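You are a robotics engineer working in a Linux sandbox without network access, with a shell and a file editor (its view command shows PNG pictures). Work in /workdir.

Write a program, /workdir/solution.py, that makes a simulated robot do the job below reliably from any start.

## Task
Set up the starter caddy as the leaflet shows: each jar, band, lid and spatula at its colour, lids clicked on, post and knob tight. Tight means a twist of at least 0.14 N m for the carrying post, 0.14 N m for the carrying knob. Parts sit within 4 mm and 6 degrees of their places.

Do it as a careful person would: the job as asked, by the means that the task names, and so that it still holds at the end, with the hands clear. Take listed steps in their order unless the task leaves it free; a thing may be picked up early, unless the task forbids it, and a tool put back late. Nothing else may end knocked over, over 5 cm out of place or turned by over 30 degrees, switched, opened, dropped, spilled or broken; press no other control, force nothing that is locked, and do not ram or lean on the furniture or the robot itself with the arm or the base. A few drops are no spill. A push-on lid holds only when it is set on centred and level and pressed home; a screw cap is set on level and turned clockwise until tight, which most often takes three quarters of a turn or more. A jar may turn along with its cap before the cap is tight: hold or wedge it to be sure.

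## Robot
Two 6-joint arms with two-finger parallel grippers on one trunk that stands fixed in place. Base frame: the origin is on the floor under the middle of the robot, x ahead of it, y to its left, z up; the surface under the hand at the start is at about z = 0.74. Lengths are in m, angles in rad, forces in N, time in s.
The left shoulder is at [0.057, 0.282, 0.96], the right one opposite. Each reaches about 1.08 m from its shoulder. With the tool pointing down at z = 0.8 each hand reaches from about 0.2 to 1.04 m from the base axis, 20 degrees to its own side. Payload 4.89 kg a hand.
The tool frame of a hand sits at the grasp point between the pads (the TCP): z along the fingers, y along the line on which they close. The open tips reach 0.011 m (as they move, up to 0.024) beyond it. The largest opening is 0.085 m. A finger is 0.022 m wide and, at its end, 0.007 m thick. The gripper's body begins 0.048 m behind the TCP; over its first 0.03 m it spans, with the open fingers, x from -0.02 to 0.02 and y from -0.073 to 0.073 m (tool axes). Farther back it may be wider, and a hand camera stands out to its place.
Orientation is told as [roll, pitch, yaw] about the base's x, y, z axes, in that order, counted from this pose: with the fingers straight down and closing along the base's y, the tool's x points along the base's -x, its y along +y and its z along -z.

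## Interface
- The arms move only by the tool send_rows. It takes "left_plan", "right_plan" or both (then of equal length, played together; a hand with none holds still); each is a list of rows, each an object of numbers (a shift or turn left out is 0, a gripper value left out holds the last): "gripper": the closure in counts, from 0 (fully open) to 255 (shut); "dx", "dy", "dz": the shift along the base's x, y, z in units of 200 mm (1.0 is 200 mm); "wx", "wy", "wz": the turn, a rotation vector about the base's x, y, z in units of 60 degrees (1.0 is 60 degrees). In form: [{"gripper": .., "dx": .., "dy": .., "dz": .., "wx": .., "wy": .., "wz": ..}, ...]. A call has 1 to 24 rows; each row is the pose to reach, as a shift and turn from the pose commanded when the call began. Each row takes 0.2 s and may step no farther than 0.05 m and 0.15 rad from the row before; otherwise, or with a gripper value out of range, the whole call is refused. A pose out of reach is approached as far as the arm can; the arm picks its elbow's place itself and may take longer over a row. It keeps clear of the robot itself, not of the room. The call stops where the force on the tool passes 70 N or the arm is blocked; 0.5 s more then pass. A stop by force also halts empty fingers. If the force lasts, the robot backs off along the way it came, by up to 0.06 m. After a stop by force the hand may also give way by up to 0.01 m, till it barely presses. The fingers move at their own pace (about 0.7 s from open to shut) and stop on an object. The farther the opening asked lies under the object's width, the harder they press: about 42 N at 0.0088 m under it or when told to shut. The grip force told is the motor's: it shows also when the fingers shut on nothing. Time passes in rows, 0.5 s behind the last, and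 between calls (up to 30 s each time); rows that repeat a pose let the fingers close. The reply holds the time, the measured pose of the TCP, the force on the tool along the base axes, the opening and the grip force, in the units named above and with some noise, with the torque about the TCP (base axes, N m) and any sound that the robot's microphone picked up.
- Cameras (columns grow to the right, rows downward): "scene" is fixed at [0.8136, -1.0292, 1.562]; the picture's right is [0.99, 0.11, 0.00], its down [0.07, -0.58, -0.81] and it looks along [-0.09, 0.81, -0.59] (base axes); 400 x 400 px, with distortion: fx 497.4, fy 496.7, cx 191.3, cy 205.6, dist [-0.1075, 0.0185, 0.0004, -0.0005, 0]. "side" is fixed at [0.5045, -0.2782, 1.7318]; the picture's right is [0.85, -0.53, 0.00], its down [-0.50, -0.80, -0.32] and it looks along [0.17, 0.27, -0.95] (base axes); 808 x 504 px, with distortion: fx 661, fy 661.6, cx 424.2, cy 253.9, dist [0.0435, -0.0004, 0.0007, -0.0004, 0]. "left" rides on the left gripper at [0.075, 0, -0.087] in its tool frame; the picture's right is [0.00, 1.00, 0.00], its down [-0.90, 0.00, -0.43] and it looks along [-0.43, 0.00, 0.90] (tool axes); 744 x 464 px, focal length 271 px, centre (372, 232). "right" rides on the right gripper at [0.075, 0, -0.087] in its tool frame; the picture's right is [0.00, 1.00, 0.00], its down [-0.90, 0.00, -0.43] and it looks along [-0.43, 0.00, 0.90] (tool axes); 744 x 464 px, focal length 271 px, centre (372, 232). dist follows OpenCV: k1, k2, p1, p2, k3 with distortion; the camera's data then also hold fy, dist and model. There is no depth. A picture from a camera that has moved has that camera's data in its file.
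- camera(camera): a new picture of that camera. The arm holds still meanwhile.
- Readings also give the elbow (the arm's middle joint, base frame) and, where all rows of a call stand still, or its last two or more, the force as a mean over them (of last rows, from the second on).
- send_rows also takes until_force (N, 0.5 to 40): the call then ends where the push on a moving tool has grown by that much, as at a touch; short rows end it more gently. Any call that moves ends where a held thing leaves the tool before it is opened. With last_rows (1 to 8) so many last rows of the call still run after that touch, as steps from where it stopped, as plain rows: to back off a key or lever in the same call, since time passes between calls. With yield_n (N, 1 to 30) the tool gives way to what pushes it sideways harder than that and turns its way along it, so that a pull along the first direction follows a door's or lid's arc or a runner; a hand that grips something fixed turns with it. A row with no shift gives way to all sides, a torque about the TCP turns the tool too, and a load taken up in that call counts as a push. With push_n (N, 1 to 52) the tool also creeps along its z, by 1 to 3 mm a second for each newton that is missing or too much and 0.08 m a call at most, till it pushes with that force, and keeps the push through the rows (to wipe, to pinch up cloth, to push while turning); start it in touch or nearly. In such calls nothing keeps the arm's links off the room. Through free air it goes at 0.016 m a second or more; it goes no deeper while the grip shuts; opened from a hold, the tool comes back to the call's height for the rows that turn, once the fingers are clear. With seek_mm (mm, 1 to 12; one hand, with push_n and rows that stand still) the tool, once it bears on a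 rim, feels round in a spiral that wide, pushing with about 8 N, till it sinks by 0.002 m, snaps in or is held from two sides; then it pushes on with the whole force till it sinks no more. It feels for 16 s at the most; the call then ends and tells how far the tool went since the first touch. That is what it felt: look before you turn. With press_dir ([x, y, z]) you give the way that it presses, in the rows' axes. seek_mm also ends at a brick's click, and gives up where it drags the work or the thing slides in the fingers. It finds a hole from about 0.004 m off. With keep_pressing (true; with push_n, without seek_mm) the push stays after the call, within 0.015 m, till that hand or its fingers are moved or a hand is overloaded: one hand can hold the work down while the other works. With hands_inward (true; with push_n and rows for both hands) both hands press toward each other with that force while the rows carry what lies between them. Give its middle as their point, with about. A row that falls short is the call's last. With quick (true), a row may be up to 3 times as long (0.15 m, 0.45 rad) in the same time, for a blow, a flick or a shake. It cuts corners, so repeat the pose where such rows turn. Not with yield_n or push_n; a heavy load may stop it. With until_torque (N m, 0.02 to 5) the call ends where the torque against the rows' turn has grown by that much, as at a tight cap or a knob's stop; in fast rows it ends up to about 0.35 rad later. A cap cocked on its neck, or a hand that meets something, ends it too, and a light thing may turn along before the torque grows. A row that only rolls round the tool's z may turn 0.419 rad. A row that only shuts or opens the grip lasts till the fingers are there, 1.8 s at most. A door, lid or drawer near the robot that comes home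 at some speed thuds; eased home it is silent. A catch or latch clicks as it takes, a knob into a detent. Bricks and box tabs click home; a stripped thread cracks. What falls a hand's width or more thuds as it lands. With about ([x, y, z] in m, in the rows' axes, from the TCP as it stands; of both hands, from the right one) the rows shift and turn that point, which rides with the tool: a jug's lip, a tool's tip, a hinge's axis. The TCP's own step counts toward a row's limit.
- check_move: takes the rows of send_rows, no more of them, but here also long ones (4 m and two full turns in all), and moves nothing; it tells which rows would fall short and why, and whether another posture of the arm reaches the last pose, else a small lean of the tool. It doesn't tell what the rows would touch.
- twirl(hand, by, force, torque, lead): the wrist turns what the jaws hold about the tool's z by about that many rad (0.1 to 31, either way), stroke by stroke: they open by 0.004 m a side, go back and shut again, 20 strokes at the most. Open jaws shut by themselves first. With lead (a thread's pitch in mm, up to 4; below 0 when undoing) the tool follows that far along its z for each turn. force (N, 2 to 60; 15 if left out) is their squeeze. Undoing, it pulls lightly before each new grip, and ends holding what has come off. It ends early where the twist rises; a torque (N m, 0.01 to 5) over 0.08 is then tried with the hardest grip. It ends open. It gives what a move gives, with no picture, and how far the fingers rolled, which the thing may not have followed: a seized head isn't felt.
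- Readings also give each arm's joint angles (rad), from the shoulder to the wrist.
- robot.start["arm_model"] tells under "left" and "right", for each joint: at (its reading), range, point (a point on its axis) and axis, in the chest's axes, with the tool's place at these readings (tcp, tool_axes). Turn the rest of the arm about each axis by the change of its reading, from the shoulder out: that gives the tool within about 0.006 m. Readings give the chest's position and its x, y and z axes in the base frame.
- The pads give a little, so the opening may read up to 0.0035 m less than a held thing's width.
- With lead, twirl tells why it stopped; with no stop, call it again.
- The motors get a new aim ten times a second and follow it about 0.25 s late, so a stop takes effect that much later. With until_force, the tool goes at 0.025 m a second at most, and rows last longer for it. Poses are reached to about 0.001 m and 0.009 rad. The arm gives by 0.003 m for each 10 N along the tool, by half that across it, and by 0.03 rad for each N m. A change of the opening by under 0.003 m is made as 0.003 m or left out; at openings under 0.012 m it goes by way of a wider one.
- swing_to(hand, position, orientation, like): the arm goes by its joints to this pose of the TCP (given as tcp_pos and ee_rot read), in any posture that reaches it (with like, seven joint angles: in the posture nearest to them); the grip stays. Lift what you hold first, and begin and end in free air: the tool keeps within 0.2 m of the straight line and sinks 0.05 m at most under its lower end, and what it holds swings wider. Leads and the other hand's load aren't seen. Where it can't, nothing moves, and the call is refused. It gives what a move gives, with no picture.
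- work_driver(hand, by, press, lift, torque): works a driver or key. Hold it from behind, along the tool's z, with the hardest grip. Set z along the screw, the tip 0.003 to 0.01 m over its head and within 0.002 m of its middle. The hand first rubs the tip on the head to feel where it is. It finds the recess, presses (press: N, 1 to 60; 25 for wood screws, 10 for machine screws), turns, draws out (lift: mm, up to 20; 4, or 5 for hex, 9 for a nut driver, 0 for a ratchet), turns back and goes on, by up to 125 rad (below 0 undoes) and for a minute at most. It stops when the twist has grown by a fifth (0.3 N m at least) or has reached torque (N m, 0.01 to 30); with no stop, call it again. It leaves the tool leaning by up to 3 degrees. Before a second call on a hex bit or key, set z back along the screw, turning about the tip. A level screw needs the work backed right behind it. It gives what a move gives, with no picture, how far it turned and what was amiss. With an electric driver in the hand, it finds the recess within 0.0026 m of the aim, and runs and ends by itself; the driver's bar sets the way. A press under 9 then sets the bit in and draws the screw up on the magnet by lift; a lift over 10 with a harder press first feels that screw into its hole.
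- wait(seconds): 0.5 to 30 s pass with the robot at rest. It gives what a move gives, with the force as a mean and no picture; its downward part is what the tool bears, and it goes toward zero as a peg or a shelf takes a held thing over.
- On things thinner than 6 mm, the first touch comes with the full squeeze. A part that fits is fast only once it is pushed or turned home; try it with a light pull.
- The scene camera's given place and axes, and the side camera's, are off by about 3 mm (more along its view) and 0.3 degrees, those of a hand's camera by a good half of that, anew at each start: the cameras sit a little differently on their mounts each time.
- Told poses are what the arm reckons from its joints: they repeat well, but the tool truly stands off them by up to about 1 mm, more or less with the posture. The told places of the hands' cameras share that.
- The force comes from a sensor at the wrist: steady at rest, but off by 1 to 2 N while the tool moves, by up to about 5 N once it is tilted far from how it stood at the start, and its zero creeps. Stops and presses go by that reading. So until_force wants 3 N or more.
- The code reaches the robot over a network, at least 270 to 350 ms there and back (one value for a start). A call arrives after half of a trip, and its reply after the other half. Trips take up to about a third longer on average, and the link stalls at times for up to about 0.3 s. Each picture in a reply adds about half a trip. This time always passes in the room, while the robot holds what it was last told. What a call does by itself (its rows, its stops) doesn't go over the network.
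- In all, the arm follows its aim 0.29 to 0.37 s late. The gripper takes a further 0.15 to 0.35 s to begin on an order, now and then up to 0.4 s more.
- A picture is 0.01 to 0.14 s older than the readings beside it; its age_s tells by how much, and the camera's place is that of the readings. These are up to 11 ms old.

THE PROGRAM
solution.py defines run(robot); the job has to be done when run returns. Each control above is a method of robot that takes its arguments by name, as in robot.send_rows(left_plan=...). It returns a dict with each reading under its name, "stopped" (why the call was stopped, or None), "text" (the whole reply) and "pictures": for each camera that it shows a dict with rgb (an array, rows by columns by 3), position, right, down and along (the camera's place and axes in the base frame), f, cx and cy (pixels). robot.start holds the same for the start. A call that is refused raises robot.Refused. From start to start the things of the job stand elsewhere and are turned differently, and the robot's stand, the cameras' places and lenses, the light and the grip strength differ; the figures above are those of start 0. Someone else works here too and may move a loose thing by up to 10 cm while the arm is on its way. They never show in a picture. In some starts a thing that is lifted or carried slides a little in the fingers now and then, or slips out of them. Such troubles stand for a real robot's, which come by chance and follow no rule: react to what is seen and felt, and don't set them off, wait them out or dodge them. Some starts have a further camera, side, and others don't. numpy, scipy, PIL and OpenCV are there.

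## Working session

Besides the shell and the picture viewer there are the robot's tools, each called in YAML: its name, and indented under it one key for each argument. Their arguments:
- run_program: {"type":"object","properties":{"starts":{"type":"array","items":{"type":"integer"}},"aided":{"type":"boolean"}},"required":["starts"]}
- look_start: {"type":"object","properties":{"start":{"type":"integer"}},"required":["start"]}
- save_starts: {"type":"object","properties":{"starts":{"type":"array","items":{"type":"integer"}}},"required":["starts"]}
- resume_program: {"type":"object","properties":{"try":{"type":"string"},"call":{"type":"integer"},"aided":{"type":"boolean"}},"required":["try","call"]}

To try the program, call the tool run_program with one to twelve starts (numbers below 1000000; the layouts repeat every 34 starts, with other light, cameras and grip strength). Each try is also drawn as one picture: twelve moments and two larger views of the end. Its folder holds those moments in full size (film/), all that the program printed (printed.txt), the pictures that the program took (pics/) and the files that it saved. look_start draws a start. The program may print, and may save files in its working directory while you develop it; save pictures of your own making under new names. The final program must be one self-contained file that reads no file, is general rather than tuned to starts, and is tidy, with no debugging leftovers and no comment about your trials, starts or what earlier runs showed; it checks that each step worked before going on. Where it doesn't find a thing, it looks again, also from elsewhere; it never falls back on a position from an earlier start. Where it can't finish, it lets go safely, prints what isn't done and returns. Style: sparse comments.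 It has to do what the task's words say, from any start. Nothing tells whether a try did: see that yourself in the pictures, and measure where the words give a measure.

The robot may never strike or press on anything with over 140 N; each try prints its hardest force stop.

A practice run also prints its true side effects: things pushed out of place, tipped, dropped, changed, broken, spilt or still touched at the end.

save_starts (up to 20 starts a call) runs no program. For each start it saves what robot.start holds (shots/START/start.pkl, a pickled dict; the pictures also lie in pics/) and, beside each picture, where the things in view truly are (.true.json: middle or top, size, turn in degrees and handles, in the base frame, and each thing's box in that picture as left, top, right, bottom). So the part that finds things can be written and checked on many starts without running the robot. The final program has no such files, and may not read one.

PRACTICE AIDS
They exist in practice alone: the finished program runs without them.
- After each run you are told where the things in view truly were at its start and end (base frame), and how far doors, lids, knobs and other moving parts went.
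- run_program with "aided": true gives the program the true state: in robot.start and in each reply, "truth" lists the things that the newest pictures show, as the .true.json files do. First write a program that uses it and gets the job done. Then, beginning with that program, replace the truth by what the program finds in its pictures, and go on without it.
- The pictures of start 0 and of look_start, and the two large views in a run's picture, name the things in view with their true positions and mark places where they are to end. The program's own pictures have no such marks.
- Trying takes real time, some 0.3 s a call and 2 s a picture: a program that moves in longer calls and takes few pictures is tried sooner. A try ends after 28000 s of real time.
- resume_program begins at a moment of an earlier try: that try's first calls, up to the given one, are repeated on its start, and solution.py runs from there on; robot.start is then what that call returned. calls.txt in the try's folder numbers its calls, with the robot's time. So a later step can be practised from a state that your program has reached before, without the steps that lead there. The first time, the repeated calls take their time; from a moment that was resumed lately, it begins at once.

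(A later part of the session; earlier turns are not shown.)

```bash
cd /workdir; cat src/10_base.py src/20_view.py src/25_outline.py
```

```text
"""Sets up the starter caddy: post, knob, jars, bands, lids, spatulas, pen and thermometer."""
import contextlib
import copy
import functools
import itertools
import math

import cv2
import numpy as np
from scipy.ndimage import maximum_filter, uniform_filter
from scipy.spatial.transform import Rotation

MM = 0.001
DEG = math.pi / 180
X, Y, Z = np.eye(3)
DOWN = np.diag([-1.0, 1.0, -1.0])
TABLE = 0.74
COLOURS = ("blue", "green", "yellow", "red")


class Trouble(Exception):
    """A step did not go as planned."""


class Hopeless(Trouble):
    """Trying the step again at once would not help."""


class GiveUp(Exception):
    """The job cannot go on."""


class Lost(Trouble):
    """A part is not where it was thought to be."""

    def __init__(self, part, how):
        super().__init__(f"the {part.name} {how}")
        self.part = part


# ---------------------------------------------------------------- geometry

def vec(*values):
    return np.array(values, float)


def length(v):
    return np.sqrt(np.einsum("...i,...i->...", v, v))


def unit(v):
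    return v / (length(v)[..., None] + 1e-12)


def dot(a, b):
    return np.einsum("...i,...i->...", a, b)


def turn(vector):
    return Rotation.from_rotvec(vector).as_matrix()


def turn_between(a, b):
    return Rotation.from_matrix(b @ np.swapaxes(a, -1, -2)).as_rotvec()


def spin(angle):
    return turn(np.multiply.outer(angle, Z))


def pointing(yaw, lean=0.0):
    """Tool axes: fingers down, leaning by `lean` toward the heading `yaw`."""
    return spin(yaw) @ turn(np.multiply.outer(-lean, Y)) @ DOWN


def align(a, b):
    """The shortest rotation that takes direction a to direction b."""
    axis = np.cross(a, b)
    return turn(unit(axis) * math.atan2(length(axis), dot(a, b)))


def heading(v):
    return np.arctan2(v[..., 1], v[..., 0])


def wrap(angle):
    return (angle + math.pi) % (2 * math.pi) - math.pi


def ramp(value, low, high):
    return np.clip((value - low) / (high - low), 0, 1)


class Pose:
    """A place and axes, or a stack of them."""

    def __init__(self, p, R=np.eye(3)):
        self.p, self.R = np.array(p, float), np.array(R, float)

    def __matmul__(self, other):
        return Pose(self.p + np.einsum("...ij,...j->...i", self.R, other.p), self.R @ other.R)

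    def __getitem__(self, index):
        shape = np.broadcast_shapes(self.p.shape[:-1], self.R.shape[:-2])
        return Pose(np.broadcast_to(self.p, shape + (3,))[index], np.broadcast_to(self.R, shape + (3, 3))[index])

    def inverse(self):
        back = np.swapaxes(self.R, -1, -2)
        return Pose(-np.einsum("...ij,...j->...i", back, self.p), back)

    def apply(self, points):
        points = np.asarray(points, float)
        if points.ndim == 1:
            return self.p + self.R @ points
        return self.p[..., None, :] + points @ np.swapaxes(self.R, -1, -2)

    def shifted(self, by):
        return Pose(self.p + by, self.R)

    def nudged(self, six):
        return self @ Pose(six[:3], turn(six[3:]))

    @staticmethod
    def stack(poses):
        return Pose([q.p for q in poses], [q.R for q in poses])


def adjust(residuals, spread, start, scale, rounds=3):
    """Robust least squares for parameters that are expected within `spread` of zero."""
    x = np.array(start, float)
    free = np.flatnonzero(spread)
    prior = 1 / spread[free] ** 2
    for _ in range(rounds):
        r = residuals(x)
        J = np.stack([(residuals(x + 1e-5 * np.eye(len(x))[k]) - r) / 1e-5 for k in free], 1)
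        weight = 1 / (1 + (r / scale) ** 2) ** 2 / max(scale, 0.7) ** 2
        x[free] -= np.linalg.solve(J.T * weight @ J + np.diag(prior), J.T * weight @ r + prior * x[free])
    return x


# ---------------------------------------------------------------- the robot's body

def tip_reach(opening):
    return math.sqrt(0.05715 ** 2 - (opening / 2 - 0.0049) ** 2) - 0.032


def finger_spheres(opening):
    """Rows of x, y, z, radius in the tool frame; the pads come first."""
    half, tip = opening / 2, tip_reach(opening)
    rows = [(x, half + 0.0035, tip - back, 0.0042) for x in (-0.0075, 0, 0.0075) for back in (0.004, 0.012, 0.022, 0.033)]
    links = [((half + 0.008, tip - 0.024, 0.006), (half + 0.021, tip - 0.046, 0.011), 0.005),
             ((half + 0.021, tip - 0.046, 0.011), (0.060, -0.088, 0.012), 0.002),
             ((half + 0.007, tip - 0.047, 0.007), (0.013, -0.085, 0.008), 0.012)]
    for first, last, wide in links:
        rows += [(x, *row) for row in np.linspace(first, last, 4) for x in (-wide, wide)]
    rows = np.array(rows)
    return np.stack([rows, rows * (1, -1, 1, 1)], 1).reshape(-1, 4)


PADS = 24
PALM = np.array([(0, y, -0.068, 0.020) for y in (-0.02, 0, 0.02)]
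                + [(0.024 * math.cos(a), 0.024 * math.sin(a), -0.093, 0.015) for a in np.arange(8) * math.pi / 4])
WRIST = np.array([(0, 0, -0.12, 0.04), (0, 0, -0.15, 0.04), (0, 0, -0.18, 0.043), (0, 0, -0.21, 0.05),
                  (0.082, 0, -0.098, 0.02), (0.058, 0, -0.11, 0.018)]
                 + [(-0.044, y, z, 0.017) for y in (-0.01, 0.01) for z in (-0.092, -0.114)])


def hand_spheres(opening):
    return np.vstack([finger_spheres(opening), PALM, WRIST])


class Links:
    """Closed-form kinematics of one arm, with the elbow up."""
    UPPER, FORE, OFFSET, WRIST, HAND = 0.425, 0.392, 0.134, 0.1, 0.242
    RADII = vec(0.062, 0.06, 0.062, 0.06, 0.06, 0.05, 0.05, 0.05, 0.055)

    def __init__(self, start, name):
        self.side = 1 if name == "left" else -1
        self.shoulder = np.array(start["chest position"]) + start["arm_model"][name]["point"][0]

    def solve(self, tool):
        """Spare reach, wrist roll, wrist bend and the centres of spheres along the arm."""
        along = tool.R[..., 2]
        centre = tool.p - self.HAND * along
        offset = centre - self.shoulder
        pan = heading(offset) + self.side * np.arcsin(np.minimum(1, self.OFFSET / length(offset[..., :2])))
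        across = spin(pan)[..., 1]
        along = np.broadcast_to(along, across.shape)
        axis = unit(np.cross(along, across))
        roll = np.arctan2(dot(np.cross(axis, -tool.R[..., 0]), along), dot(axis, -tool.R[..., 0]))
        knuckle = centre - self.WRIST * axis
        wrist = knuckle + self.side * self.OFFSET * across
        line = wrist - self.shoulder
        span = length(line)
        foot = np.minimum((span ** 2 + self.UPPER ** 2 - self.FORE ** 2) / (2 * span), self.UPPER)
        elbow = (self.shoulder + unit(line) * foot[..., None]
                 + np.cross(unit(line), across) * np.sqrt(self.UPPER ** 2 - foot ** 2)[..., None])
        spheres = [centre, centre - 0.04 * axis, knuckle, (knuckle + wrist) / 2, wrist]
        spheres += [wrist + (elbow - wrist) * share for share in (0.15, 0.3, 0.45, 0.65)]
        bend = np.maximum(np.abs(np.arcsin(dot(along, across))), -np.arcsin(axis[..., 2]))
        return self.UPPER + self.FORE - span, roll, bend, np.stack(spheres, -2)


# ---------------------------------------------------------------- pictures

CAMERA = Pose((0.075, 0, -0.0871), turn(-25.5 * DEG * Y) @ spin(math.pi / 2))


def camera_pose(picture):
    u, _, v = np.linalg.svd(np.array([picture[k] for k in ("right", "down", "along")], float).T)
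    return Pose(picture["position"], u @ v)


class View:
    """One picture of a hand camera, with soft masks for the colours of the kit."""

    def __init__(self, picture, arm):
        self.arm, self.tool, self.opening, self.told = arm, arm.tool, arm.opening, camera_pose(picture)
        self.f, self.centre = picture["f"], vec(picture["cx"], picture["cy"]) - 0.5
        self.rgb = picture["rgb"]
        self.size = np.array(self.rgb.shape[1::-1])
        self.free = np.ones(self.rgb.shape[:2], np.uint8)
        self._blank_fingers()
        image = cv2.GaussianBlur(self.rgb.astype(np.float32), (0, 0), 0.6) + 4
        white = self._white(image)
        self.masks = self._masks(image / white)
        self.linear = cv2.GaussianBlur(((self.rgb.astype(np.float32) + 10) / (white + 6)) ** 2.3, (0, 0), 0.6)

    @property
    def pose(self):
        return self.told.nudged(self.arm.mount)

    def _blank_fingers(self):
        fingers = finger_spheres(self.opening)
        groups = [fingers[side::2][a:b] for side in (0, 1) for a, b in ((0, 12), (12, 20), (20, 28), (28, 36))]
        for group in groups + [PALM]:
            corners = group[:, None, :3] + np.vstack([np.eye(3), -np.eye(3)]) * group[:, None, 3:] * 1.25
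            self.blank(self.pose.inverse().apply(self.tool.apply(corners.reshape(-1, 3))))
        self.free = cv2.erode(self.free, np.ones((5, 5), np.uint8), borderValue=0)

    def without(self, things):
        """The same picture with these things blanked out."""
        view = copy.copy(self)
        view.free = self.free.copy()
        for thing in things:
            for corners in thing.corners(3 * MM):
                local = self.pose.inverse().apply(thing.pose.apply(corners))
                if local[:, 2].max() > 0.02:
                    view.blank(local)
        return view

    def blank(self, local):
        if local[:, 2].min() < 0.01:
            front, behind = local[local[:, 2] >= 0.01, None], local[local[:, 2] < 0.01]
            cuts = front + (behind - front) * ((0.01 - front[..., 2:]) / (behind - front)[..., 2:])
            local = np.vstack([front[:, 0], cuts.reshape(-1, 3)])
        pixels = self.centre + self.f * local[:, :2] / local[:, 2:]
        cv2.fillConvexPoly(self.free, cv2.convexHull(np.round(pixels).astype(np.int32)), 0)

    def _white(self, image):
        pixels = image[::5, ::5][self.free[::5, ::5] > 0]
        plain = pixels[(np.ptp(pixels, axis=1) < 0.3 * pixels.max(1)) & (pixels.max(1) < 255)]
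        if len(plain) > 500:
            light = plain.sum(1)
            self.arm.whites.append(np.median(plain[light >= np.percentile(light, 60)], 0))
        return np.median(self.arm.whites or [(190, 190, 190)], 0).astype(np.float32)

    @staticmethod
    def _masks(image):
        r, g, b = np.log(image).transpose(2, 0, 1)
        x, y = (r - g) / 2 ** 0.5, (r + g - 2 * b) / 6 ** 0.5
        hue, vivid, light = np.degrees(np.arctan2(y, x)) % 360, np.hypot(x, y), image.max(2)

        def near(middle, inner, outer):
            return ramp(np.abs(hue - middle), outer, inner)

        masks = {"red": near(32, 10, 16) * ramp(vivid, 0.42, 0.58),
                 "yellow": near(83, 8, 12) * ramp(vivid, 0.48, 0.68),
                 "green": near(165, 22, 35) * ramp(vivid, 0.17, 0.3),
                 "blue": near(245, 14, 24) * ramp(vivid, 0.25, 0.42),
                 "wood": near(65, 6, 11) * ramp(vivid, 0.2, 0.32) * ramp(vivid, 0.85, 0.68) * ramp(light, 0.3, 0.5),
                 "brown": near(44, 22, 34) * ramp(vivid, 0.05, 0.11) * ramp(vivid, 0.8, 0.65) * ramp(light, 0.8, 0.62),
                 "dough": near(72, 14, 24) * ramp(vivid, 0.03, 0.08) * ramp(vivid, 0.5, 0.38) * ramp(light, 0.4, 0.55),
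                 "plain": ramp(vivid, 0.24, 0.14) * ramp(light, 0.35, 0.55),
                 "dark": ramp(light, 0.55, 0.38)}
        grey = ramp(vivid, 0.3, 0.2) * ramp(light, 0.2, 0.3)
        fine = cv2.GaussianBlur(np.abs(cv2.GaussianBlur(g, (0, 0), 0.7) - cv2.GaussianBlur(g, (0, 0), 2.0)), (0, 0), 1.2)
        masks["metal"] = ramp(fine, 0.006, 0.022) * grey * ramp(cv2.blur(masks["plain"], (13, 13)), 0.55, 0.8)
        masks["bare"] = masks["plain"] * ramp(fine, 0.035, 0.01)
        return {name: (mask * 255).astype(np.uint8) for name, mask in masks.items()}

    def project(self, points, pose=None):
        pose = pose or self.pose
        local = (points - pose.p) @ pose.R
        return self.centre + self.f * local[..., :2] / np.maximum(local[..., 2:], 1e-4)

    def rays(self, pixels):
        flat = (pixels - self.centre) / self.f
        return unit(np.concatenate([flat, np.ones_like(flat[..., :1])], -1)) @ self.pose.R.T

    def on_level(self, pixels, height):
        rays, eye = self.rays(pixels), self.pose.p
        return eye + rays * ((height - eye[2]) / np.minimum(rays[..., 2:], -1e-3))

    def cells(self, pixels):
        index = np.clip(pixels + 0.5, 0, self.size - 1).astype(np.int32)
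        return index[..., 1], index[..., 0]

    def mask_at(self, name, pixels):
        return self.masks[name][self.cells(pixels)] / np.float32(255)

    def open_at(self, pixels):
        return self.free[self.cells(pixels)] > 0

    def sample(self, pixels):
        pixels = pixels.astype(np.float32)
        return cv2.remap(self.linear, pixels[..., 0], pixels[..., 1], cv2.INTER_CUBIC, borderMode=cv2.BORDER_REPLICATE)


# ---------------------------------------------------------------- outlines
# A tracer takes the eye in a thing's own frame and gives points on an edge, the edge's direction,
# the way outward and a weight for each point.

def spaced(count):
    return (np.arange(count) + 0.5) / count * 2 - 1


def radial(angle):
    return np.stack([np.cos(angle), np.sin(angle), np.zeros_like(angle)], -1)


def tangent_angle(eye, radius):
    return np.arccos(np.minimum(1, radius / length(eye[:, None, :2])))


def ring(radius, height, part="all", at=(0, 0), count=16, span=1.0, creased=False):
    """A circle; of a cylinder's "foot" or "top" only the arc on its silhouette or, if `creased`, all that is in sight."""
    centre = vec(*at, height)

    def trace(eye):
        eye = eye - centre
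        middle, half = heading(eye)[:, None], np.full((len(eye), 1), math.pi)
        if part != "all":
            near = (eye[:, None, 2] > 0) == (part == "foot")
            half = np.where(near, tangent_angle(eye, radius), math.pi - tangent_angle(eye, radius) * (not creased))
            middle = np.where(near, middle, middle + math.pi)
        out = radial(middle + half * span * spaced(count))
        return centre + radius * out, np.cross(Z, out), out, np.minimum(1, half) * np.ones(count)
    return trace


def sides(radius, low, high, count=6):
    heights = np.tile((low + high + (high - low) * spaced(count)) / 2, 2)

    def trace(eye):
        half = tangent_angle(eye, radius)
        out = radial(heading(eye)[:, None] + half * np.repeat((-1, 1), count))
        return radius * out + heights[:, None] * Z, Z + 0 * out, out, np.minimum(1, half) * np.ones(2 * count)
    return trace


def barrel(profile, count=24):
    """The silhouette of a convex solid of revolution with (radius, height) rows."""
    radii, heights = np.array(profile).T
    angles = math.pi * spaced(count)[:, None]

    def trace(eye):
        points = heights.mean() * Z
        sight = unit(points - eye)[:, None]
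        first = unit(np.cross(sight, Z + 1e-3 * X))
        out = first * np.cos(angles) + np.cross(sight, first) * np.sin(angles)
        for _ in range(2):
            best = np.argmax(length(out[..., None, :2]) * radii + out[..., 2:] * heights, -1)
            points = radial(heading(out)) * radii[best][..., None] + heights[best][..., None] * Z
            sight = unit(points - eye[:, None])
            out = unit(out - sight * dot(out, sight)[..., None])
        return points, np.cross(out, sight), out, np.ones(out.shape[:2])
    return trace


def creases(rows, flat=False):
    """Rows of a point, its edge's direction and the two faces that meet there; shown where one of them faces the eye."""
    points, along, first, second = np.array(rows).transpose(1, 0, 2)

    def trace(eye):
        back = eye[:, None] - points
        shown = ((dot(back, first) > 0) != (dot(back, second) > 0)) | flat
        out = (first + second) * (1, 1, not flat)
        return points + 0 * back, along + 0 * back, out + 0 * back, shown * (1.0 if flat else 2.0)
    return trace


def block(low, high, counts, flat=False, span=0.8):
    """The silhouette of a box, with `counts` points on the edges along x, y and z; `flat` for a printed patch."""
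    middle, half = (vec(*low) + high) / 2, (vec(*high) - low) / 2
    rows = []
    for axis in range(3):
        along, first, second = np.roll(np.eye(3), -axis, 0)
        for a, b in itertools.product((-1, 1), repeat=2):
            if not flat or a * first[2] + b * second[2] > 0:
                rows += [(middle + half * (along * t * span + a * first + b * second), along, a * first, b * second)
                         for t in spaced(counts[axis])]
    return creases(rows, flat)


def plate(first, last, count):
    """The silhouette of a straight edge of a plate and of its mirror images in x and y."""
    first, last = vec(*first), vec(*last)
    along = unit(last - first)
    return creases([np.array([(first + last + t * (last - first)) / 2, along, np.cross(Y, along), Y]) * (*corner, 1)
                    for corner in itertools.product((-1, 1), repeat=2) for t in spaced(count)])


def under_dial(tracer, radius=0.019, height=0.104):
    """Leaves out what a disc higher up the axis covers."""
    def trace(eye):
        points, along, out, weight = tracer(eye)
        back = eye[:, None] - points
        share = (height - points[..., 2]) / np.maximum(back[..., 2], 1e-6)
        return points, along, out, weight * (length((points + share[..., None] * back)[..., :2]) > radius)
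    return trace


def spots(*points):
    points = np.array(points, float)
    return lambda eye: (points + 0 * eye[:, None], *np.zeros((2, len(eye), len(points), 3)),
                        np.ones((len(eye), len(points))))


def on_axis(low, high, count=5):
    return spots(*np.linspace(low, high, count)[:, None] * Z)


class Outline:
    """Edges with one colour inside and, if given, another outside; the same colour twice marks a filled area.

    The weight counts in searching; only exact outlines count in measuring."""

    def __init__(self, tracers, inside, outside=None, weight=1.0, exact=True):
        self.tracers, self.inside, self.outside, self.weight = tracers, inside, outside, weight
        self.filled = inside is not None and inside == outside
        self.exact = exact and not self.filled

    def edges(self, poses, eye):
        local = np.atleast_2d(poses.inverse().apply(eye))
        points, along, out, weight = (np.concatenate(a, 1) for a in zip(*(trace(local) for trace in self.tracers)))
        normal = unit(np.cross(along, points - local[:, None]))
        normal *= np.sign(dot(normal, out))[..., None]
        return poses.apply(points), normal @ np.swapaxes(poses.R, -1, -2), weight

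    def contrast(self, view, inner, outer):
        if self.inside is None and self.outside is None:
            first, second = view.linear[view.cells(inner)], view.linear[view.cells(outer)]
            return ramp(length(first - second) / length(first + second), 0.03, 0.15)
        first = view.mask_at(self.inside, inner) if self.inside else 1 - view.mask_at(self.outside, inner)
        return first * (view.mask_at(self.outside, outer) if self.outside else 1 - view.mask_at(self.inside, outer))


def likeness(outlines, poses, views, gap=2.5 * MM, hidden=None, unseen=0.13):
    """How well the pictures agree with a thing at each of the poses, from 0 to 1."""
    score = 0
    for outline in outlines:
        total, seen = 0.15 * unseen, 0.15
        for view in views if outline.weight else ():
            points, normal, weight = outline.edges(poses, view.pose.p)
            inner, outer = view.project(points - gap * normal), view.project(points + gap * normal)
            weight = weight * view.open_at(inner) * view.open_at(outer)
            if hidden:
                weight = weight * ~hidden(points, view.pose.p)
            total = total + (weight * outline.contrast(view, inner, outer)).mean(1)
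            seen = seen + weight.mean(1)
        score = score + outline.weight * np.log(total / seen)
    return np.exp(score / sum(outline.weight for outline in outlines))


class Marks:
    """Edges found in one picture within `reach` pixels of where a thing's outlines should lie."""

    def __init__(self, outlines, pose, view, reach, hidden=None):
        self.view, self.expected = view, 0
        found = [np.zeros((0, 7))]
        for outline in outlines:
            if outline.exact:
                points, normal, weight = (a[0] for a in outline.edges(pose, view.pose.p))
                keep = (weight > 0.3) & view.open_at(view.project(points))
                if hidden and keep.any():
                    keep[keep] = ~hidden(points[keep], view.pose.p)
                if keep.any():
                    self.expected += keep.sum()
                    found.append(self._search(outline, points[keep], normal[keep], reach))
        found = np.vstack(found)
        self.points, self.pixels, self.across = pose.inverse().apply(found[:, :3]), found[:, 3:5], found[:, 5:]

    def _search(self, outline, points, normal, reach):
        view = self.view
        centres, across = view.project(points), unit((normal @ view.pose.R)[:, :2])
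        steps = np.arange(-reach - 1.5, reach + 1.6, 0.5)
        line = centres[:, None] + across[:, None] * steps[:, None]
        beside = (across[:, ::-1] * (1, -1))[:, None]
        colour = sum(view.sample(line + k * beside) for k in (-1, 0, 1)) / 3
        strength = length(colour[:, 3:] - colour[:, :-3]) / np.sqrt(np.abs(colour.mean((1, 2)))[:, None] + 0.01)
        steps, line = (steps[3:] + steps[:-3])[1:-1] / 2, (line[:, 3:] + line[:, :-3])[:, 1:-1] / 2
        before, middle, after = strength[:, :-2], strength[:, 1:-1], strength[:, 2:]
        gate = np.maximum(*(outline.contrast(view, line - k * across[:, None], line + k * across[:, None])
                            for k in (1.3, 2.5)))
        good = (middle >= before) & (middle > after) & (middle > 0.05) & (gate > 0.25) & view.open_at(line)
        merit = good * middle * gate / (1 + (steps / reach) ** 2)
        rows = np.flatnonzero(merit.max(1) > 0)
        best = rows, merit[rows].argmax(1)
        offset = steps[best[1]] + 0.25 * (after - before)[best] / (2 * middle - before - after)[best]
        return np.hstack([points[rows], centres[rows] + across[rows] * offset[:, None], across[rows]])

    def residuals(self, pose, camera=None):
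        return dot(self.view.project(pose.apply(self.points), camera) - self.pixels, self.across)


def fit(outlines, pose, views, spread, hidden=None, pivot=None, reaches=(5, 3, 2)):
    """Moves a pose onto the edges in the pictures, by about `spread` in the axes of `pivot`.

    Also gives the share of the outline that was found."""
    pivot, local = (pivot, pivot.inverse() @ pose) if pivot else (pose, Pose(np.zeros(3)))
    x, cameras = np.zeros(6), [view.pose for view in views]

    def residuals(y):
        moved = pivot.nudged(y) @ local
        return np.concatenate([np.zeros(0)] + [m.residuals(moved, camera) for m, camera in zip(marks, cameras)])

    for reach in reaches:
        marks = [Marks(outlines, pivot.nudged(x) @ local, view, reach, hidden) for view in views]
        x = adjust(residuals, spread, x, reach / 3)
    return pivot.nudged(x) @ local, np.exp(-0.7 * residuals(x) ** 2).sum() / max(12, sum(m.expected for m in marks))


def calibrate(arm, outlines, pose, views):
    """Finds how a hand's camera really sits on its mount, from pictures of the base taken all round."""
    spread = vec(0.02, 0.02, 0, 0, 0, 0.1, 0.002, 0.002, 0.002, 0.004, 0.004, 0.004)
    x = np.concatenate([np.zeros(6), arm.mount])
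    for reach in (8, 6, 3, 2, 2):
        marks = [Marks(outlines, pose.nudged(x[:6]), view, reach) for view in views]
        x = adjust(lambda y: np.concatenate([m.residuals(pose.nudged(y[:6]), m.view.told.nudged(y[6:])) for m in marks]),
                   spread, x, reach / 3)
        arm.mount = x[6:]
    return pose.nudged(x[:6])
```

```bash
cd /workdir; cat src/30_parts.py src/35_find.py
```

```text
# ---------------------------------------------------------------- the kit
# Each thing has its origin at its foot and z along its axis.

BASE_TOP, FLOOR_OF_WELLS, FLOOR_OF_HOLES, RACK_TOP = 0.028, 0.01, 0.006, 0.032
CORNERS = {"blue": vec(1, -1), "green": vec(-1, -1), "yellow": vec(1, 1), "red": vec(-1, 1)}
WELL, SPATULA_HOLE, PEN_HOLE, THERMOMETER_HOLE = vec(0.05, 0.042), vec(0.103, 0.042), vec(0, 0.062), vec(0, -0.062)
LABEL, LABEL_SIZE = vec(0.068, 0.079), vec(0.044, 0.0065)
KNOB_PROFILE = np.array([(16.9, 2.8), (17, 21), (16.6, 22.5), (14.8, 25.3), (12.7, 28.1), (6, 31.5)]) * MM
DIAL = 0.105 * Z
LEAN_OF_LEAFLETS = 30 * DEG


class Part:
    """A thing with its looks, its solid form as (radius or half sizes, low, high) rows, and its last known pose."""

    def __init__(self, kind, colour, solids, outlines, clue=None):
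        self.kind, self.colour, self.solids, self.outlines, self.clue = kind, colour, solids, outlines, clue
        self.name = f"{colour} {kind}" if colour else kind
        self.height = max(high for _, _, high in solids)
        self.radius = max(np.max(size) for size, _, _ in solids)
        self.extent = max(math.hypot(np.linalg.norm(size), max(-low, high)) for size, low, high in solids)
        self.pose = None

    @property
    def middle(self):
        return self.pose.apply(self.height / 2 * Z)

    def corners(self, margin):
        for size, low, high in self.solids:
            outline = (np.add(size, margin) * list(CORNERS.values()) if np.ndim(size)
                       else (size + margin) * radial(math.pi * spaced(12))[:, :2])
            yield np.array([(x, y, z) for x, y in outline for z in (low, high + margin / 2)])

    def spheres(self):
        rows = []
        for size, low, high in self.solids:
            wide = np.max(size)
            r = min(wide, 0.0055)
            circle = (wide - r) * radial(math.pi * spaced(1 if wide == r else 4 if wide < 0.012 else 10))
            rows += [(x, y, z, r) for z in np.linspace(low + r, high - r, 1 + int((high - low) / 0.014)) for x, y, _ in circle]
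        return np.array(rows)

    def distance(self, points):
        local = (points - self.pose.p) @ self.pose.R
        best = np.inf
        for size, low, high in self.solids:
            up = np.abs(local[..., 2] - (low + high) / 2) - (high - low) / 2
            if np.ndim(size):
                gaps = np.abs(local[..., :2]) - size
                out = length(np.maximum(gaps, 0)) + np.minimum(gaps.max(-1), 0)
            else:
                out = length(local[..., :2]) - size
            best = np.minimum(best, np.hypot(np.maximum(out, 0), np.maximum(up, 0)) + np.minimum(np.maximum(out, up), 0))
        return best


def cylinder(radius, low, high, count=12):
    return [ring(radius, low, "foot", count=count), ring(radius, high, "top", count=count), sides(radius, low, high, 2)]


def shaft_end(radius):
    return Outline([ring(radius, 0, "foot", count=6, span=0.6), sides(radius, 0.003, 0.025, 4)], None, weight=0)


def make_base():
    labels = [Outline([block((*(s * LABEL - LABEL_SIZE), BASE_TOP), (*(s * LABEL + LABEL_SIZE), BASE_TOP), (8, 2, 0), flat=True)], colour)
              for colour, s in CORNERS.items()]
    wells = [ring(0.0272, BASE_TOP, at=s * WELL, count=20) for s in CORNERS.values()]
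    holes = [ring(0.006, BASE_TOP, at=s * SPATULA_HOLE, count=10) for s in CORNERS.values()]
    holes += [ring(0.007, BASE_TOP, at=PEN_HOLE, count=10), ring(0.003, BASE_TOP, at=THERMOMETER_HOLE, count=6)]
    rim = block((-0.12, -0.088, 0), (0.12, 0.088, BASE_TOP), (10, 8, 0), span=0.95)
    return Part("base", None, [((0.12, 0.088), 0, BASE_TOP), (0.004, 0, 0.04)],
                labels + [Outline([rim], None, "plain"), Outline(wells, None, weight=0), Outline(holes, None, weight=0)])


def make_box(pose, size, height):
    box = Part("box", None, [(size, 0, height)], [])
    box.pose = pose
    return box


def make_rack():
    rim = block((-0.028, -0.152, 0), (0.028, 0.152, RACK_TOP), (4, 14, 1), span=0.9)
    return Part("rack", None, [((0.028, 0.152), 0, RACK_TOP)], [Outline([rim], "brown", "plain")])


def make_leaflet():
    discs = [Outline([ring(0.011, 0, at=(0.101, -0.1045) + s * (0.0195, 0.017), count=8)], colour) for colour, s in CORNERS.items()]
    return Part("leaflet", None, [((0.21, 0.1515), -0.17, 0)], discs)


def make_cup():
    return Part("cup", None, [(0.026, 0, 0.04)], [Outline(cylinder(0.0255, 0.001, 0.039), "green")], ("green", 0.02, 0.05))


def make_jar(colour):
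    sleeve = [ring(0.0264, 0.0012, "foot"), sides(0.0264, 0.003, 0.038, 6)]
    return Part("jar", colour, [(0.02625, 0, 0.04), (0.024, 0.04, 0.078)],
                [Outline(sleeve, colour, weight=2), Outline([ring(0.0225, 0.0395, "foot", span=0.8)], None, colour, exact=False),
                 Outline([on_axis(0.045, 0.06, 3)], "dough", "dough")], (colour, 0.012, 0.05))


def make_band(colour):
    hole = [ring(0.0243, 0.0103, "foot", count=8, span=0.6), ring(0.0243, 0.0013, "top", count=8, span=0.6)]
    return Part("band", colour, [(0.029, 0, 0.012)],
                [Outline(cylinder(0.0291, 0.0012, 0.0106), colour), Outline(hole, None, colour)], (colour, 0.006, 0.05))


def make_lid(colour):
    return Part("lid", colour, [(0.0275, 0, 0.016)],
                [Outline(cylinder(0.0274, 0.0004, 0.015), colour, weight=2), Outline([on_axis(0.004, 0.012, 3)], colour, colour)],
                (colour, 0.008, 0.04))


def make_knob():
    return Part("knob", None, [(0.017, 0, 0.032)],
                [Outline([barrel(KNOB_PROFILE)], "brown", weight=2), Outline([on_axis(0.006, 0.024, 3)], "brown", "brown"),
                 Outline([barrel(KNOB_PROFILE)], "brown", "plain", exact=False)], ("brown", 0.015, 0.025))


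def make_post():
    head = [ring(0.011, 0.1239, "top", count=12), ring(0.0034, 0.1357, "top", count=8, span=0.8)]
    return Part("post", None, [(0.011, 0, 0.124), (0.004, 0.124, 0.136)],
                [Outline([on_axis(0.04, 0.11)], "brown", "brown"), Outline([sides(0.011, 0.035, 0.12, 10)], "brown"),
                 Outline(head, None, weight=0.5), shaft_end(0.011)], ("brown", 0.09, 0.015))


def make_spatula(colour):
    blade = [plate((0.0075, 0.0024, 0.092), (0.0103, 0.0024, 0.099), 3), plate((0.0108, 0.0024, 0.102), (0.0108, 0.0024, 0.126), 4),
             plate((0.005, 0.0024, 0.1316), (0, 0.0024, 0.1316), 3)]
    return Part("spatula", colour, [(0.0055, 0, 0.096), ((0.011, 0.003), 0.09, 0.132)],
                [Outline([on_axis(0.1, 0.124)], colour, colour), Outline([on_axis(0.04, 0.08)], "wood", "wood"),
                 Outline(blade, colour, weight=2), Outline([sides(0.0055, 0.03, 0.086, 8)], None, weight=0.5), shaft_end(0.0055)],
                (colour, 0.112, 0.008))


def make_pen():
    return Part("pen", None, [(0.0065, 0, 0.084), (0.007, 0.084, 0.128)],
                [Outline([on_axis(0.09, 0.118)], "dark", "dark"), Outline([on_axis(0.04, 0.075)], "plain", "plain"),
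                 Outline([sides(0.007, 0.088, 0.122, 8), ring(0.0067, 0.1259, "top", count=6)], "dark"),
                 Outline([sides(0.0067, 0.03, 0.078, 8)], None, weight=0.5), shaft_end(0.0067)],
                ("dark", 0.104, 0.008))


def make_thermometer():
    dial = [ring(0.018, 0.1003, "foot", count=14, creased=True), sides(0.018, 0.101, 0.108, 2),
            ring(0.0172, 0.1098, "top", creased=True), under_dial(ring(0.008, 0.095, "foot", count=8, creased=True)),
            under_dial(sides(0.008, 0.0955, 0.0995, 2))]
    return Part("thermometer", None, [(0.0025, 0, 0.1), (0.018, 0.1, 0.11)],
                [Outline([on_axis(0.1, 0.108, 2)], "plain", "plain", 0.5), Outline(dial, None, weight=2),
                 Outline([under_dial(sides(0.0023, 0.03, 0.088, 10))], None),
                 Outline([under_dial(sides(0.0022, 0.008, 0.028, 4))], None, weight=0)],
                ("plain", 0.105, 0.03))


STEM_ON_TABLE = [Outline([on_axis(0.008, 0.085, 8)], "metal", "metal"), Outline([sides(0.011, 0.005, 0.08, 4)], "bare", "bare", 0.5)]


# ---------------------------------------------------------------- finding things

WORK_AREA = vec(0.2, -0.62), vec(1.2, 0.62)
ON_TABLE = vec(0.01, 0.01, 0, 0, 0, 0.1)


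def grid(low, high, step, height=TABLE):
    xs, ys = np.arange(low[0], high[0] + 1e-6, step), np.arange(low[1], high[1] + 1e-6, step)
    return np.stack([*np.meshgrid(xs, ys), np.full((len(ys), len(xs)), height)], -1)


def square(middle, half):
    return middle[:2] - half, middle[:2] + half


def coverage(views, mask, points):
    """How much the pictures show of one colour at these points."""
    total, seen = 0, 0.5
    for view in views:
        pixels = view.project(points)
        shown = view.open_at(pixels)
        total, seen = total + shown * view.mask_at(mask, pixels), seen + shown
    return total / seen


def promising(views, mask, area, height, size, step, most, allowed=None):
    """The places at one height where a patch of a colour and size stands out most."""
    cells = grid(*area, step, height)
    share, wide = coverage(views, mask, cells), int(size / step) // 2 * 2 + 1
    share = (cv2.blur(share, (wide, wide)) - 0.7 * cv2.blur(share, (2 * wide + 5, 2 * wide + 5))).ravel()
    cells = cells.reshape(-1, 3)[np.argsort(-share)[:min((share > 0.02).sum(), 8 * most)]]
    return (cells[allowed(cells)] if allowed else cells)[:most]


def crossed(places, rotations, anchor=0.0):
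    """Every rotation at every place, which lies on the thing's axis at the height `anchor`."""
    rotations = np.tile(rotations, (len(places), 1, 1)).reshape(-1, 3, 3)
    return Pose(np.repeat(places, len(rotations) // max(1, len(places)), 0) - anchor * rotations[:, :, 2], rotations)


def scores_of(outlines, poses, views, gap=2.5 * MM):
    chunks = [likeness(outlines, poses[k:k + 2000], views, gap) for k in range(0, len(poses.p) if views else 0, 2000)]
    return np.concatenate(chunks) if chunks else np.zeros(len(poses.p))


def best_of(outlines, poses, views, gap=2.5 * MM):
    scores = scores_of(outlines, poses, views, gap)
    return (poses[scores.argmax()], scores.max()) if len(scores) else (None, 0.0)


def around(pose, span, step, turns=(0.0,), anchor=0.0):
    middle = pose.apply(anchor * Z)
    return crossed(grid(middle - span, middle + span, step, middle[2]).reshape(-1, 3), spin(np.array(turns)) @ pose.R, anchor)


def seeing(views, points):
    return [view for view in views if view.open_at(view.project(np.atleast_2d(points))).any()]


def find_base(base, views, area=WORK_AREA):
    places = promising(views, "wood", area, TABLE + BASE_TOP, 0.17, 8 * MM, 60) - BASE_TOP * Z
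    pose, score = best_of(base.outlines, crossed(places, spin(np.arange(0, 360, 5) * DEG)), views, 5 * MM)
    if pose:
        pose, score = best_of(base.outlines, around(pose, 8 * MM, 2 * MM, np.arange(-4, 5) * DEG), views)
    return pose, score


def find_standing(part, views, area, allowed=None, floor=TABLE, axes=np.eye(3)):
    mask, anchor, size = part.clue
    places = promising(views, mask, area, floor + anchor, size, 3 * MM if size < 0.02 else 4 * MM, 900, allowed)
    pose, score = best_of(part.outlines, crossed(places, axes, anchor), seeing(views, places))
    return best_of(part.outlines, around(pose, 3 * MM, 1.5 * MM), views) if pose else (None, 0.0)


def find_stems(part, views, area, room):
    """The likeliest poses of the thermometer on the table, best first; `room` gives the distance to other things."""
    outlines, spheres, found = part.outlines + STEM_ON_TABLE, part.spheres(), []
    for height, slope in ((0.0095, 9.3 * DEG), (0.0158, 2.5 * DEG)):
        places = promising(views, "metal", area, TABLE + height, 0.004, 3 * MM, 900, lambda at: room(at) > 0)
        chosen = seeing(views, places)
        poses = crossed(places, spin(np.arange(0, 360, 6) * DEG) @ turn((math.pi / 2 - slope) * Y), 0.05)
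        poses = poses[np.argsort(-scores_of(STEM_ON_TABLE[:1], poses, chosen))[:5000]]
        poses = poses[(room(poses.apply(spheres[:, :3])) - spheres[:, 3]).min(1, initial=1) > -3 * MM]
        scores = scores_of(outlines, poses, chosen)
        for _ in range(6):
            if scores.max(initial=0) > 0:
                pose = poses[scores.argmax()]
                scores[(length(poses.p - pose.p) < 0.015) & (poses.R[:, :, 2] @ pose.R[:, 2] > 0.95)] = 0
                for span, step, wide in ((9 * MM, 3 * MM, 3 * DEG), (2 * MM, MM, DEG)):
                    pose, score = best_of(outlines, around(pose, span, step, np.arange(-2, 3) * wide, 0.05), chosen, 1.5 * MM)
                found.append((score, pose))
    return [pose for _, pose in sorted(found, key=lambda row: -row[0])]


def directions(step):
    """Rotations that point z every way, about `step` apart, with y level."""
    rows = [spin(math.pi * spaced(math.ceil(2 * math.pi * math.sin(tilt) / step))) @ turn(tilt * Y)
            for tilt in np.arange(step / 2, math.pi, step)]
    return np.concatenate(rows)


def unrest(part, poses, room):
    """How far each pose is from one in which the part rests on something, without being in the table."""
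    spheres = part.spheres()
    centres = poses.apply(spheres[:, :3])
    over_table = centres[..., 2] - TABLE - spheres[:, 3]
    gaps = np.maximum(0, np.minimum(room(centres) - spheres[:, 3], over_table))
    beside = (centres - centres.mean(1, keepdims=True)) @ radial(math.pi * spaced(8)).T
    return np.maximum((gaps[..., None] + 0.5 * np.maximum(0, -beside)).min(1).max(1), -over_table.min(1))


def find_anyhow(part, views, area, room):
    """The likeliest poses of a part that may lie or lean in any way; `room` gives the distance to other things."""
    mask, anchor, size = part.clue
    step, random = 4 * MM, np.random.default_rng(0)
    cells = np.stack([grid(*area, step, height) for height in TABLE + np.arange(0.003, 0.14, step)])
    share, wide = coverage(views, mask, cells), round(size / step) // 2 * 2 + 1
    share = uniform_filter(share, wide, mode="nearest") - 0.7 * uniform_filter(share, 2 * wide + 5, mode="nearest")
    peaks = (share == maximum_filter(share, 7)) & (share > 0.03)
    peaks = cells[peaks][np.argsort(-share[peaks])[:6]]
    rotations = directions(12 * DEG if size > 0.02 else 8 * DEG)
    if part.kind == "spatula":
        rotations = np.concatenate([rotations @ spin(roll * DEG) for roll in (30, 90, 150)])
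    starts, shift = [], max(3 * MM, size / 7)
    for peak in peaks:
        poses = crossed(peak + shift * np.vstack([np.zeros(3), np.eye(3), -np.eye(3)]), rotations, anchor)
        poses = poses[unrest(part, poses, room) < 0.01]
        scores = scores_of(part.outlines, poses, seeing(views, peak), max(2 * MM, size / 10))
        for _ in range(3 if len(scores) else 0):
            starts.append((scores.max(), poses[scores.argmax()]))
            scores[poses.R[:, :, 2] @ starts[-1][1].R[:, 2] > 0.85] = 0
    found = []
    for _, pose in sorted(starts, key=lambda row: -row[0])[:6]:
        for scale in (1.5, 1, 1, 0.7, 0.5, 0.35, 0.25, 0.15):
            jitter = random.normal(size=(400, 6)) * scale * np.linspace(0, 1, 400)[:, None]
            poses = pose @ Pose(anchor * Z + jitter[:, :3] * shift, turn(jitter[:, 3:] * 10 * DEG)) @ Pose(-anchor * Z)
            scores = scores_of(part.outlines, poses, views, max(1.5 * MM, scale * size / 15))
            pose = poses[np.argmax(scores * ramp(unrest(part, poses, room), 0.04, 0.003))]
        found.append(pose)
    return found


def top_in(tools, part, pose):
    """The least z of a part in the frame of each tool."""
    spheres = part.spheres()
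    return ((tools.inverse() @ pose).apply(spheres[:, :3])[..., 2] - spheres[:, 3]).min(-1)


def fit_held(part, pose, view, doubt, hidden, height):
    """The pose of a part held at a height, which may have slid down or turned; `doubt` is that of its place across."""
    pads = Pose(pose.apply(height * Z), view.tool.R)

    def turned(by):
        return Pose(pads.p, turn(by) @ pads.R) @ pads.inverse() @ pose

    # A thin part is not held square to the pads: it can rock.
    rock, hinge = 0.022 if part.kind in ("spatula", "thermometer") else 0.002, np.cross(pose.R[:, 2], pads.R[:, 1])
    rocked = [turned(angle * DEG * hinge) for angle in (0, -1.5, 1.5, -3, 3, -4.5, 4.5)[:7 if rock > 0.01 else 1]]
    rocking = np.abs(hinge @ pads.R) * rock
    fits = [fit(part.outlines, start, [view], vec(doubt, 0.0005, 0.0003, *rocking + 0.002 * Y), hidden, pads) for start in rocked]
    best, quality = max(fits, key=lambda row: row[1] - length(turn_between(pose.R, row[0].R)))
    pose = turned(turn_between(pose.R, best.R) @ hinge * hinge)
    guesses = [(down, 0, vec(max(doubt, 0.001), 0.0005, 0.002, *rocking + 0.004 * Y)) for down in (0.002, 0.0045, 0.007, 0.011)]
    guesses += [(down, angle * DEG, vec(0.0015, 0.0005, 0.002, *rocking + 0.04 * Y))
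                for angle in (-3, 3, -7, 7, -12, 12, -18, 18) for down in (0.0, 0.004, 0.008)]

    def unlikely(down, angle):
        return 0.04 + 8 * abs(down) + 0.1 * (abs(angle) > DEG) + 0.6 * abs(angle)

    for down, angle, spread in guesses:
        if quality + unlikely(down, angle) < 0.95:
            moved, share = fit(part.outlines, turned(angle * pads.R[:, 1]).shifted(-down * Z), [view], spread, hidden, pads)
            share -= unlikely(length(moved.apply(height * Z) - pads.p), length(turn_between(pose.R, moved.R)))
            if share > quality and top_in(view.tool, part, moved) < tip_reach(view.opening) - 0.002:
                best, quality = moved, share
    return best, quality


def swung_to_tip(pose, view):
    """Swings a held thermometer about its dial till its tip lies where the stem ends in the picture."""
    tip, dial = view.project(pose.apply(np.array([0 * DIAL, DIAL])))
    along, scale = unit(tip - dial), view.f / length(pose.p - view.pose.p)
    steps = np.arange(max(-35, 45 - length(tip - dial)), 35, 0.5)
    if len(steps) < 90:
        return pose
    across = np.append(np.linspace(-1.6, 1.6, 5) * MM * scale, vec(-1, 1) * (2.2 * MM * scale + 2))
    pixels = tip + np.outer(across, along[::-1] * (1, -1))[:, None] + np.outer(steps, along)
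    colour = np.log(np.maximum(view.sample(pixels), 1e-3))
    colour -= 0.5 * colour.mean(-1, keepdims=True)
    sides_of_stem = np.concatenate([colour[5:], colour[5:].mean(0, keepdims=True)])
    distinct = length(colour[:5, None] - sides_of_stem).min(1).max(0) + 0.01
    stem = np.clip(2 * np.log(distinct / min(0.2, 2 * np.percentile(distinct, 20))), -0.6, 1)
    stem[~view.open_at(pixels[2])] = -0.3
    angles, pivot = np.arange(-20, 20, 0.1), Pose(pose.apply(DIAL), view.tool.R)
    poses = pivot @ Pose(np.zeros(3), turn(np.outer(angles * DEG, Y))) @ pivot.inverse() @ pose
    covered = np.interp((view.project(poses.p) - tip) @ along, steps + 0.25, np.cumsum(stem) / 2)
    return poses[np.argmax(covered - np.log1p((angles / 0.7) ** 2))]


def raised_points(views):
    """Textured spots that two pictures agree on, in space."""
    sift, features = cv2.SIFT_create(1200, contrastThreshold=0.02), []
    for view in views:
        keys, looks = sift.detectAndCompute(cv2.cvtColor(view.rgb, cv2.COLOR_RGB2GRAY), view.free)
        if len(keys) > 10:
            features.append((view.pose.p, view.rays(np.array([key.pt for key in keys])), unit(np.sqrt(looks))))
    points = [np.zeros((0, 3))]
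    for (eye, rays, looks), (other_eye, other_rays, other_looks) in itertools.combinations(features, 2):
        apart = other_eye - eye
        alike = (np.abs(unit(np.cross(rays, apart)) @ other_rays.T) < 0.012) * (looks @ other_looks.T)
        match, best = alike.argmax(1), alike.max(1)
        alike[np.arange(len(match)), match] = 0
        cos = dot(rays, other_rays[match])
        depth = (rays @ apart - cos * (other_rays[match] @ apart)) / (1 - cos ** 2 + 1e-9)
        good = (best > 0.88) & (1 - best < 0.7 * (1 - alike.max(1))) & (cos < 0.99) & (depth > 0.08)
        points.append((eye + rays * depth[:, None])[good])
    points = np.vstack(points)
    return points[(points[:, 2] > TABLE + 0.035) & (points[:, 2] < TABLE + 0.3)]


def leaning_plane(points, headings):
    """The leaflet's plane with the most points on it (x along its foot, y up its face), and those points' x."""
    backward = radial(headings)
    depth = backward @ points.T - (points[:, 2] - TABLE) * math.tan(LEAN_OF_LEAFLETS)
    votes = np.array([np.histogram(row, 500, (0, 2))[0] for row in depth], np.float32)
    way, step = np.unravel_index(cv2.blur(votes, (3, 1)).argmax(), votes.shape)
    plane = Pose(backward[way] * (step + 0.5) * 0.004 + TABLE * Z,
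                 spin(headings[way] - math.pi / 2) @ turn((math.pi / 2 - LEAN_OF_LEAFLETS) * X))

    def moved(x):
        return Pose(plane.p + x[0] * backward[way], spin(x[1]) @ plane.R)

    plane = moved(adjust(lambda x: moved(x).inverse().apply(points)[:, 2] / MM, vec(0.02, 0.03), np.zeros(2), 4, 5))
    local = plane.inverse().apply(points)
    return plane @ Pose(0.1515 * Y), local[np.abs(local[:, 2]) < 0.006, 0]


def find_leaflets(views):
    """The caddy's leaflet, placed by its coloured top view, and any other that stands in line with it."""
    points = raised_points(views)
    plane, spread = leaning_plane(points, np.arange(-90, 91) * DEG)
    if len(spread) < 25:
        return []
    first = make_leaflet()
    first.pose, _ = best_of(first.outlines, plane @ Pose(np.outer(np.median(spread) + np.arange(-0.2, 0.2, 0.002), X)), views)
    leaflets, local = [first], first.pose.inverse().apply(points)
    for side in (-1, 1):
        beside = points[(side * local[:, 0] > 0.24) & (np.abs(local[:, 2]) < 0.15)]
        plane, spread = leaning_plane(beside, heading(-first.pose.R[:, 2]) + np.arange(-12, 13) * DEG)
        if len(spread) >= 8:
            leaflets.append(make_leaflet())
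            leaflets[-1].pose = plane @ Pose((np.sort(spread * side)[1] + 0.17) * side * X)
    return leaflets
```

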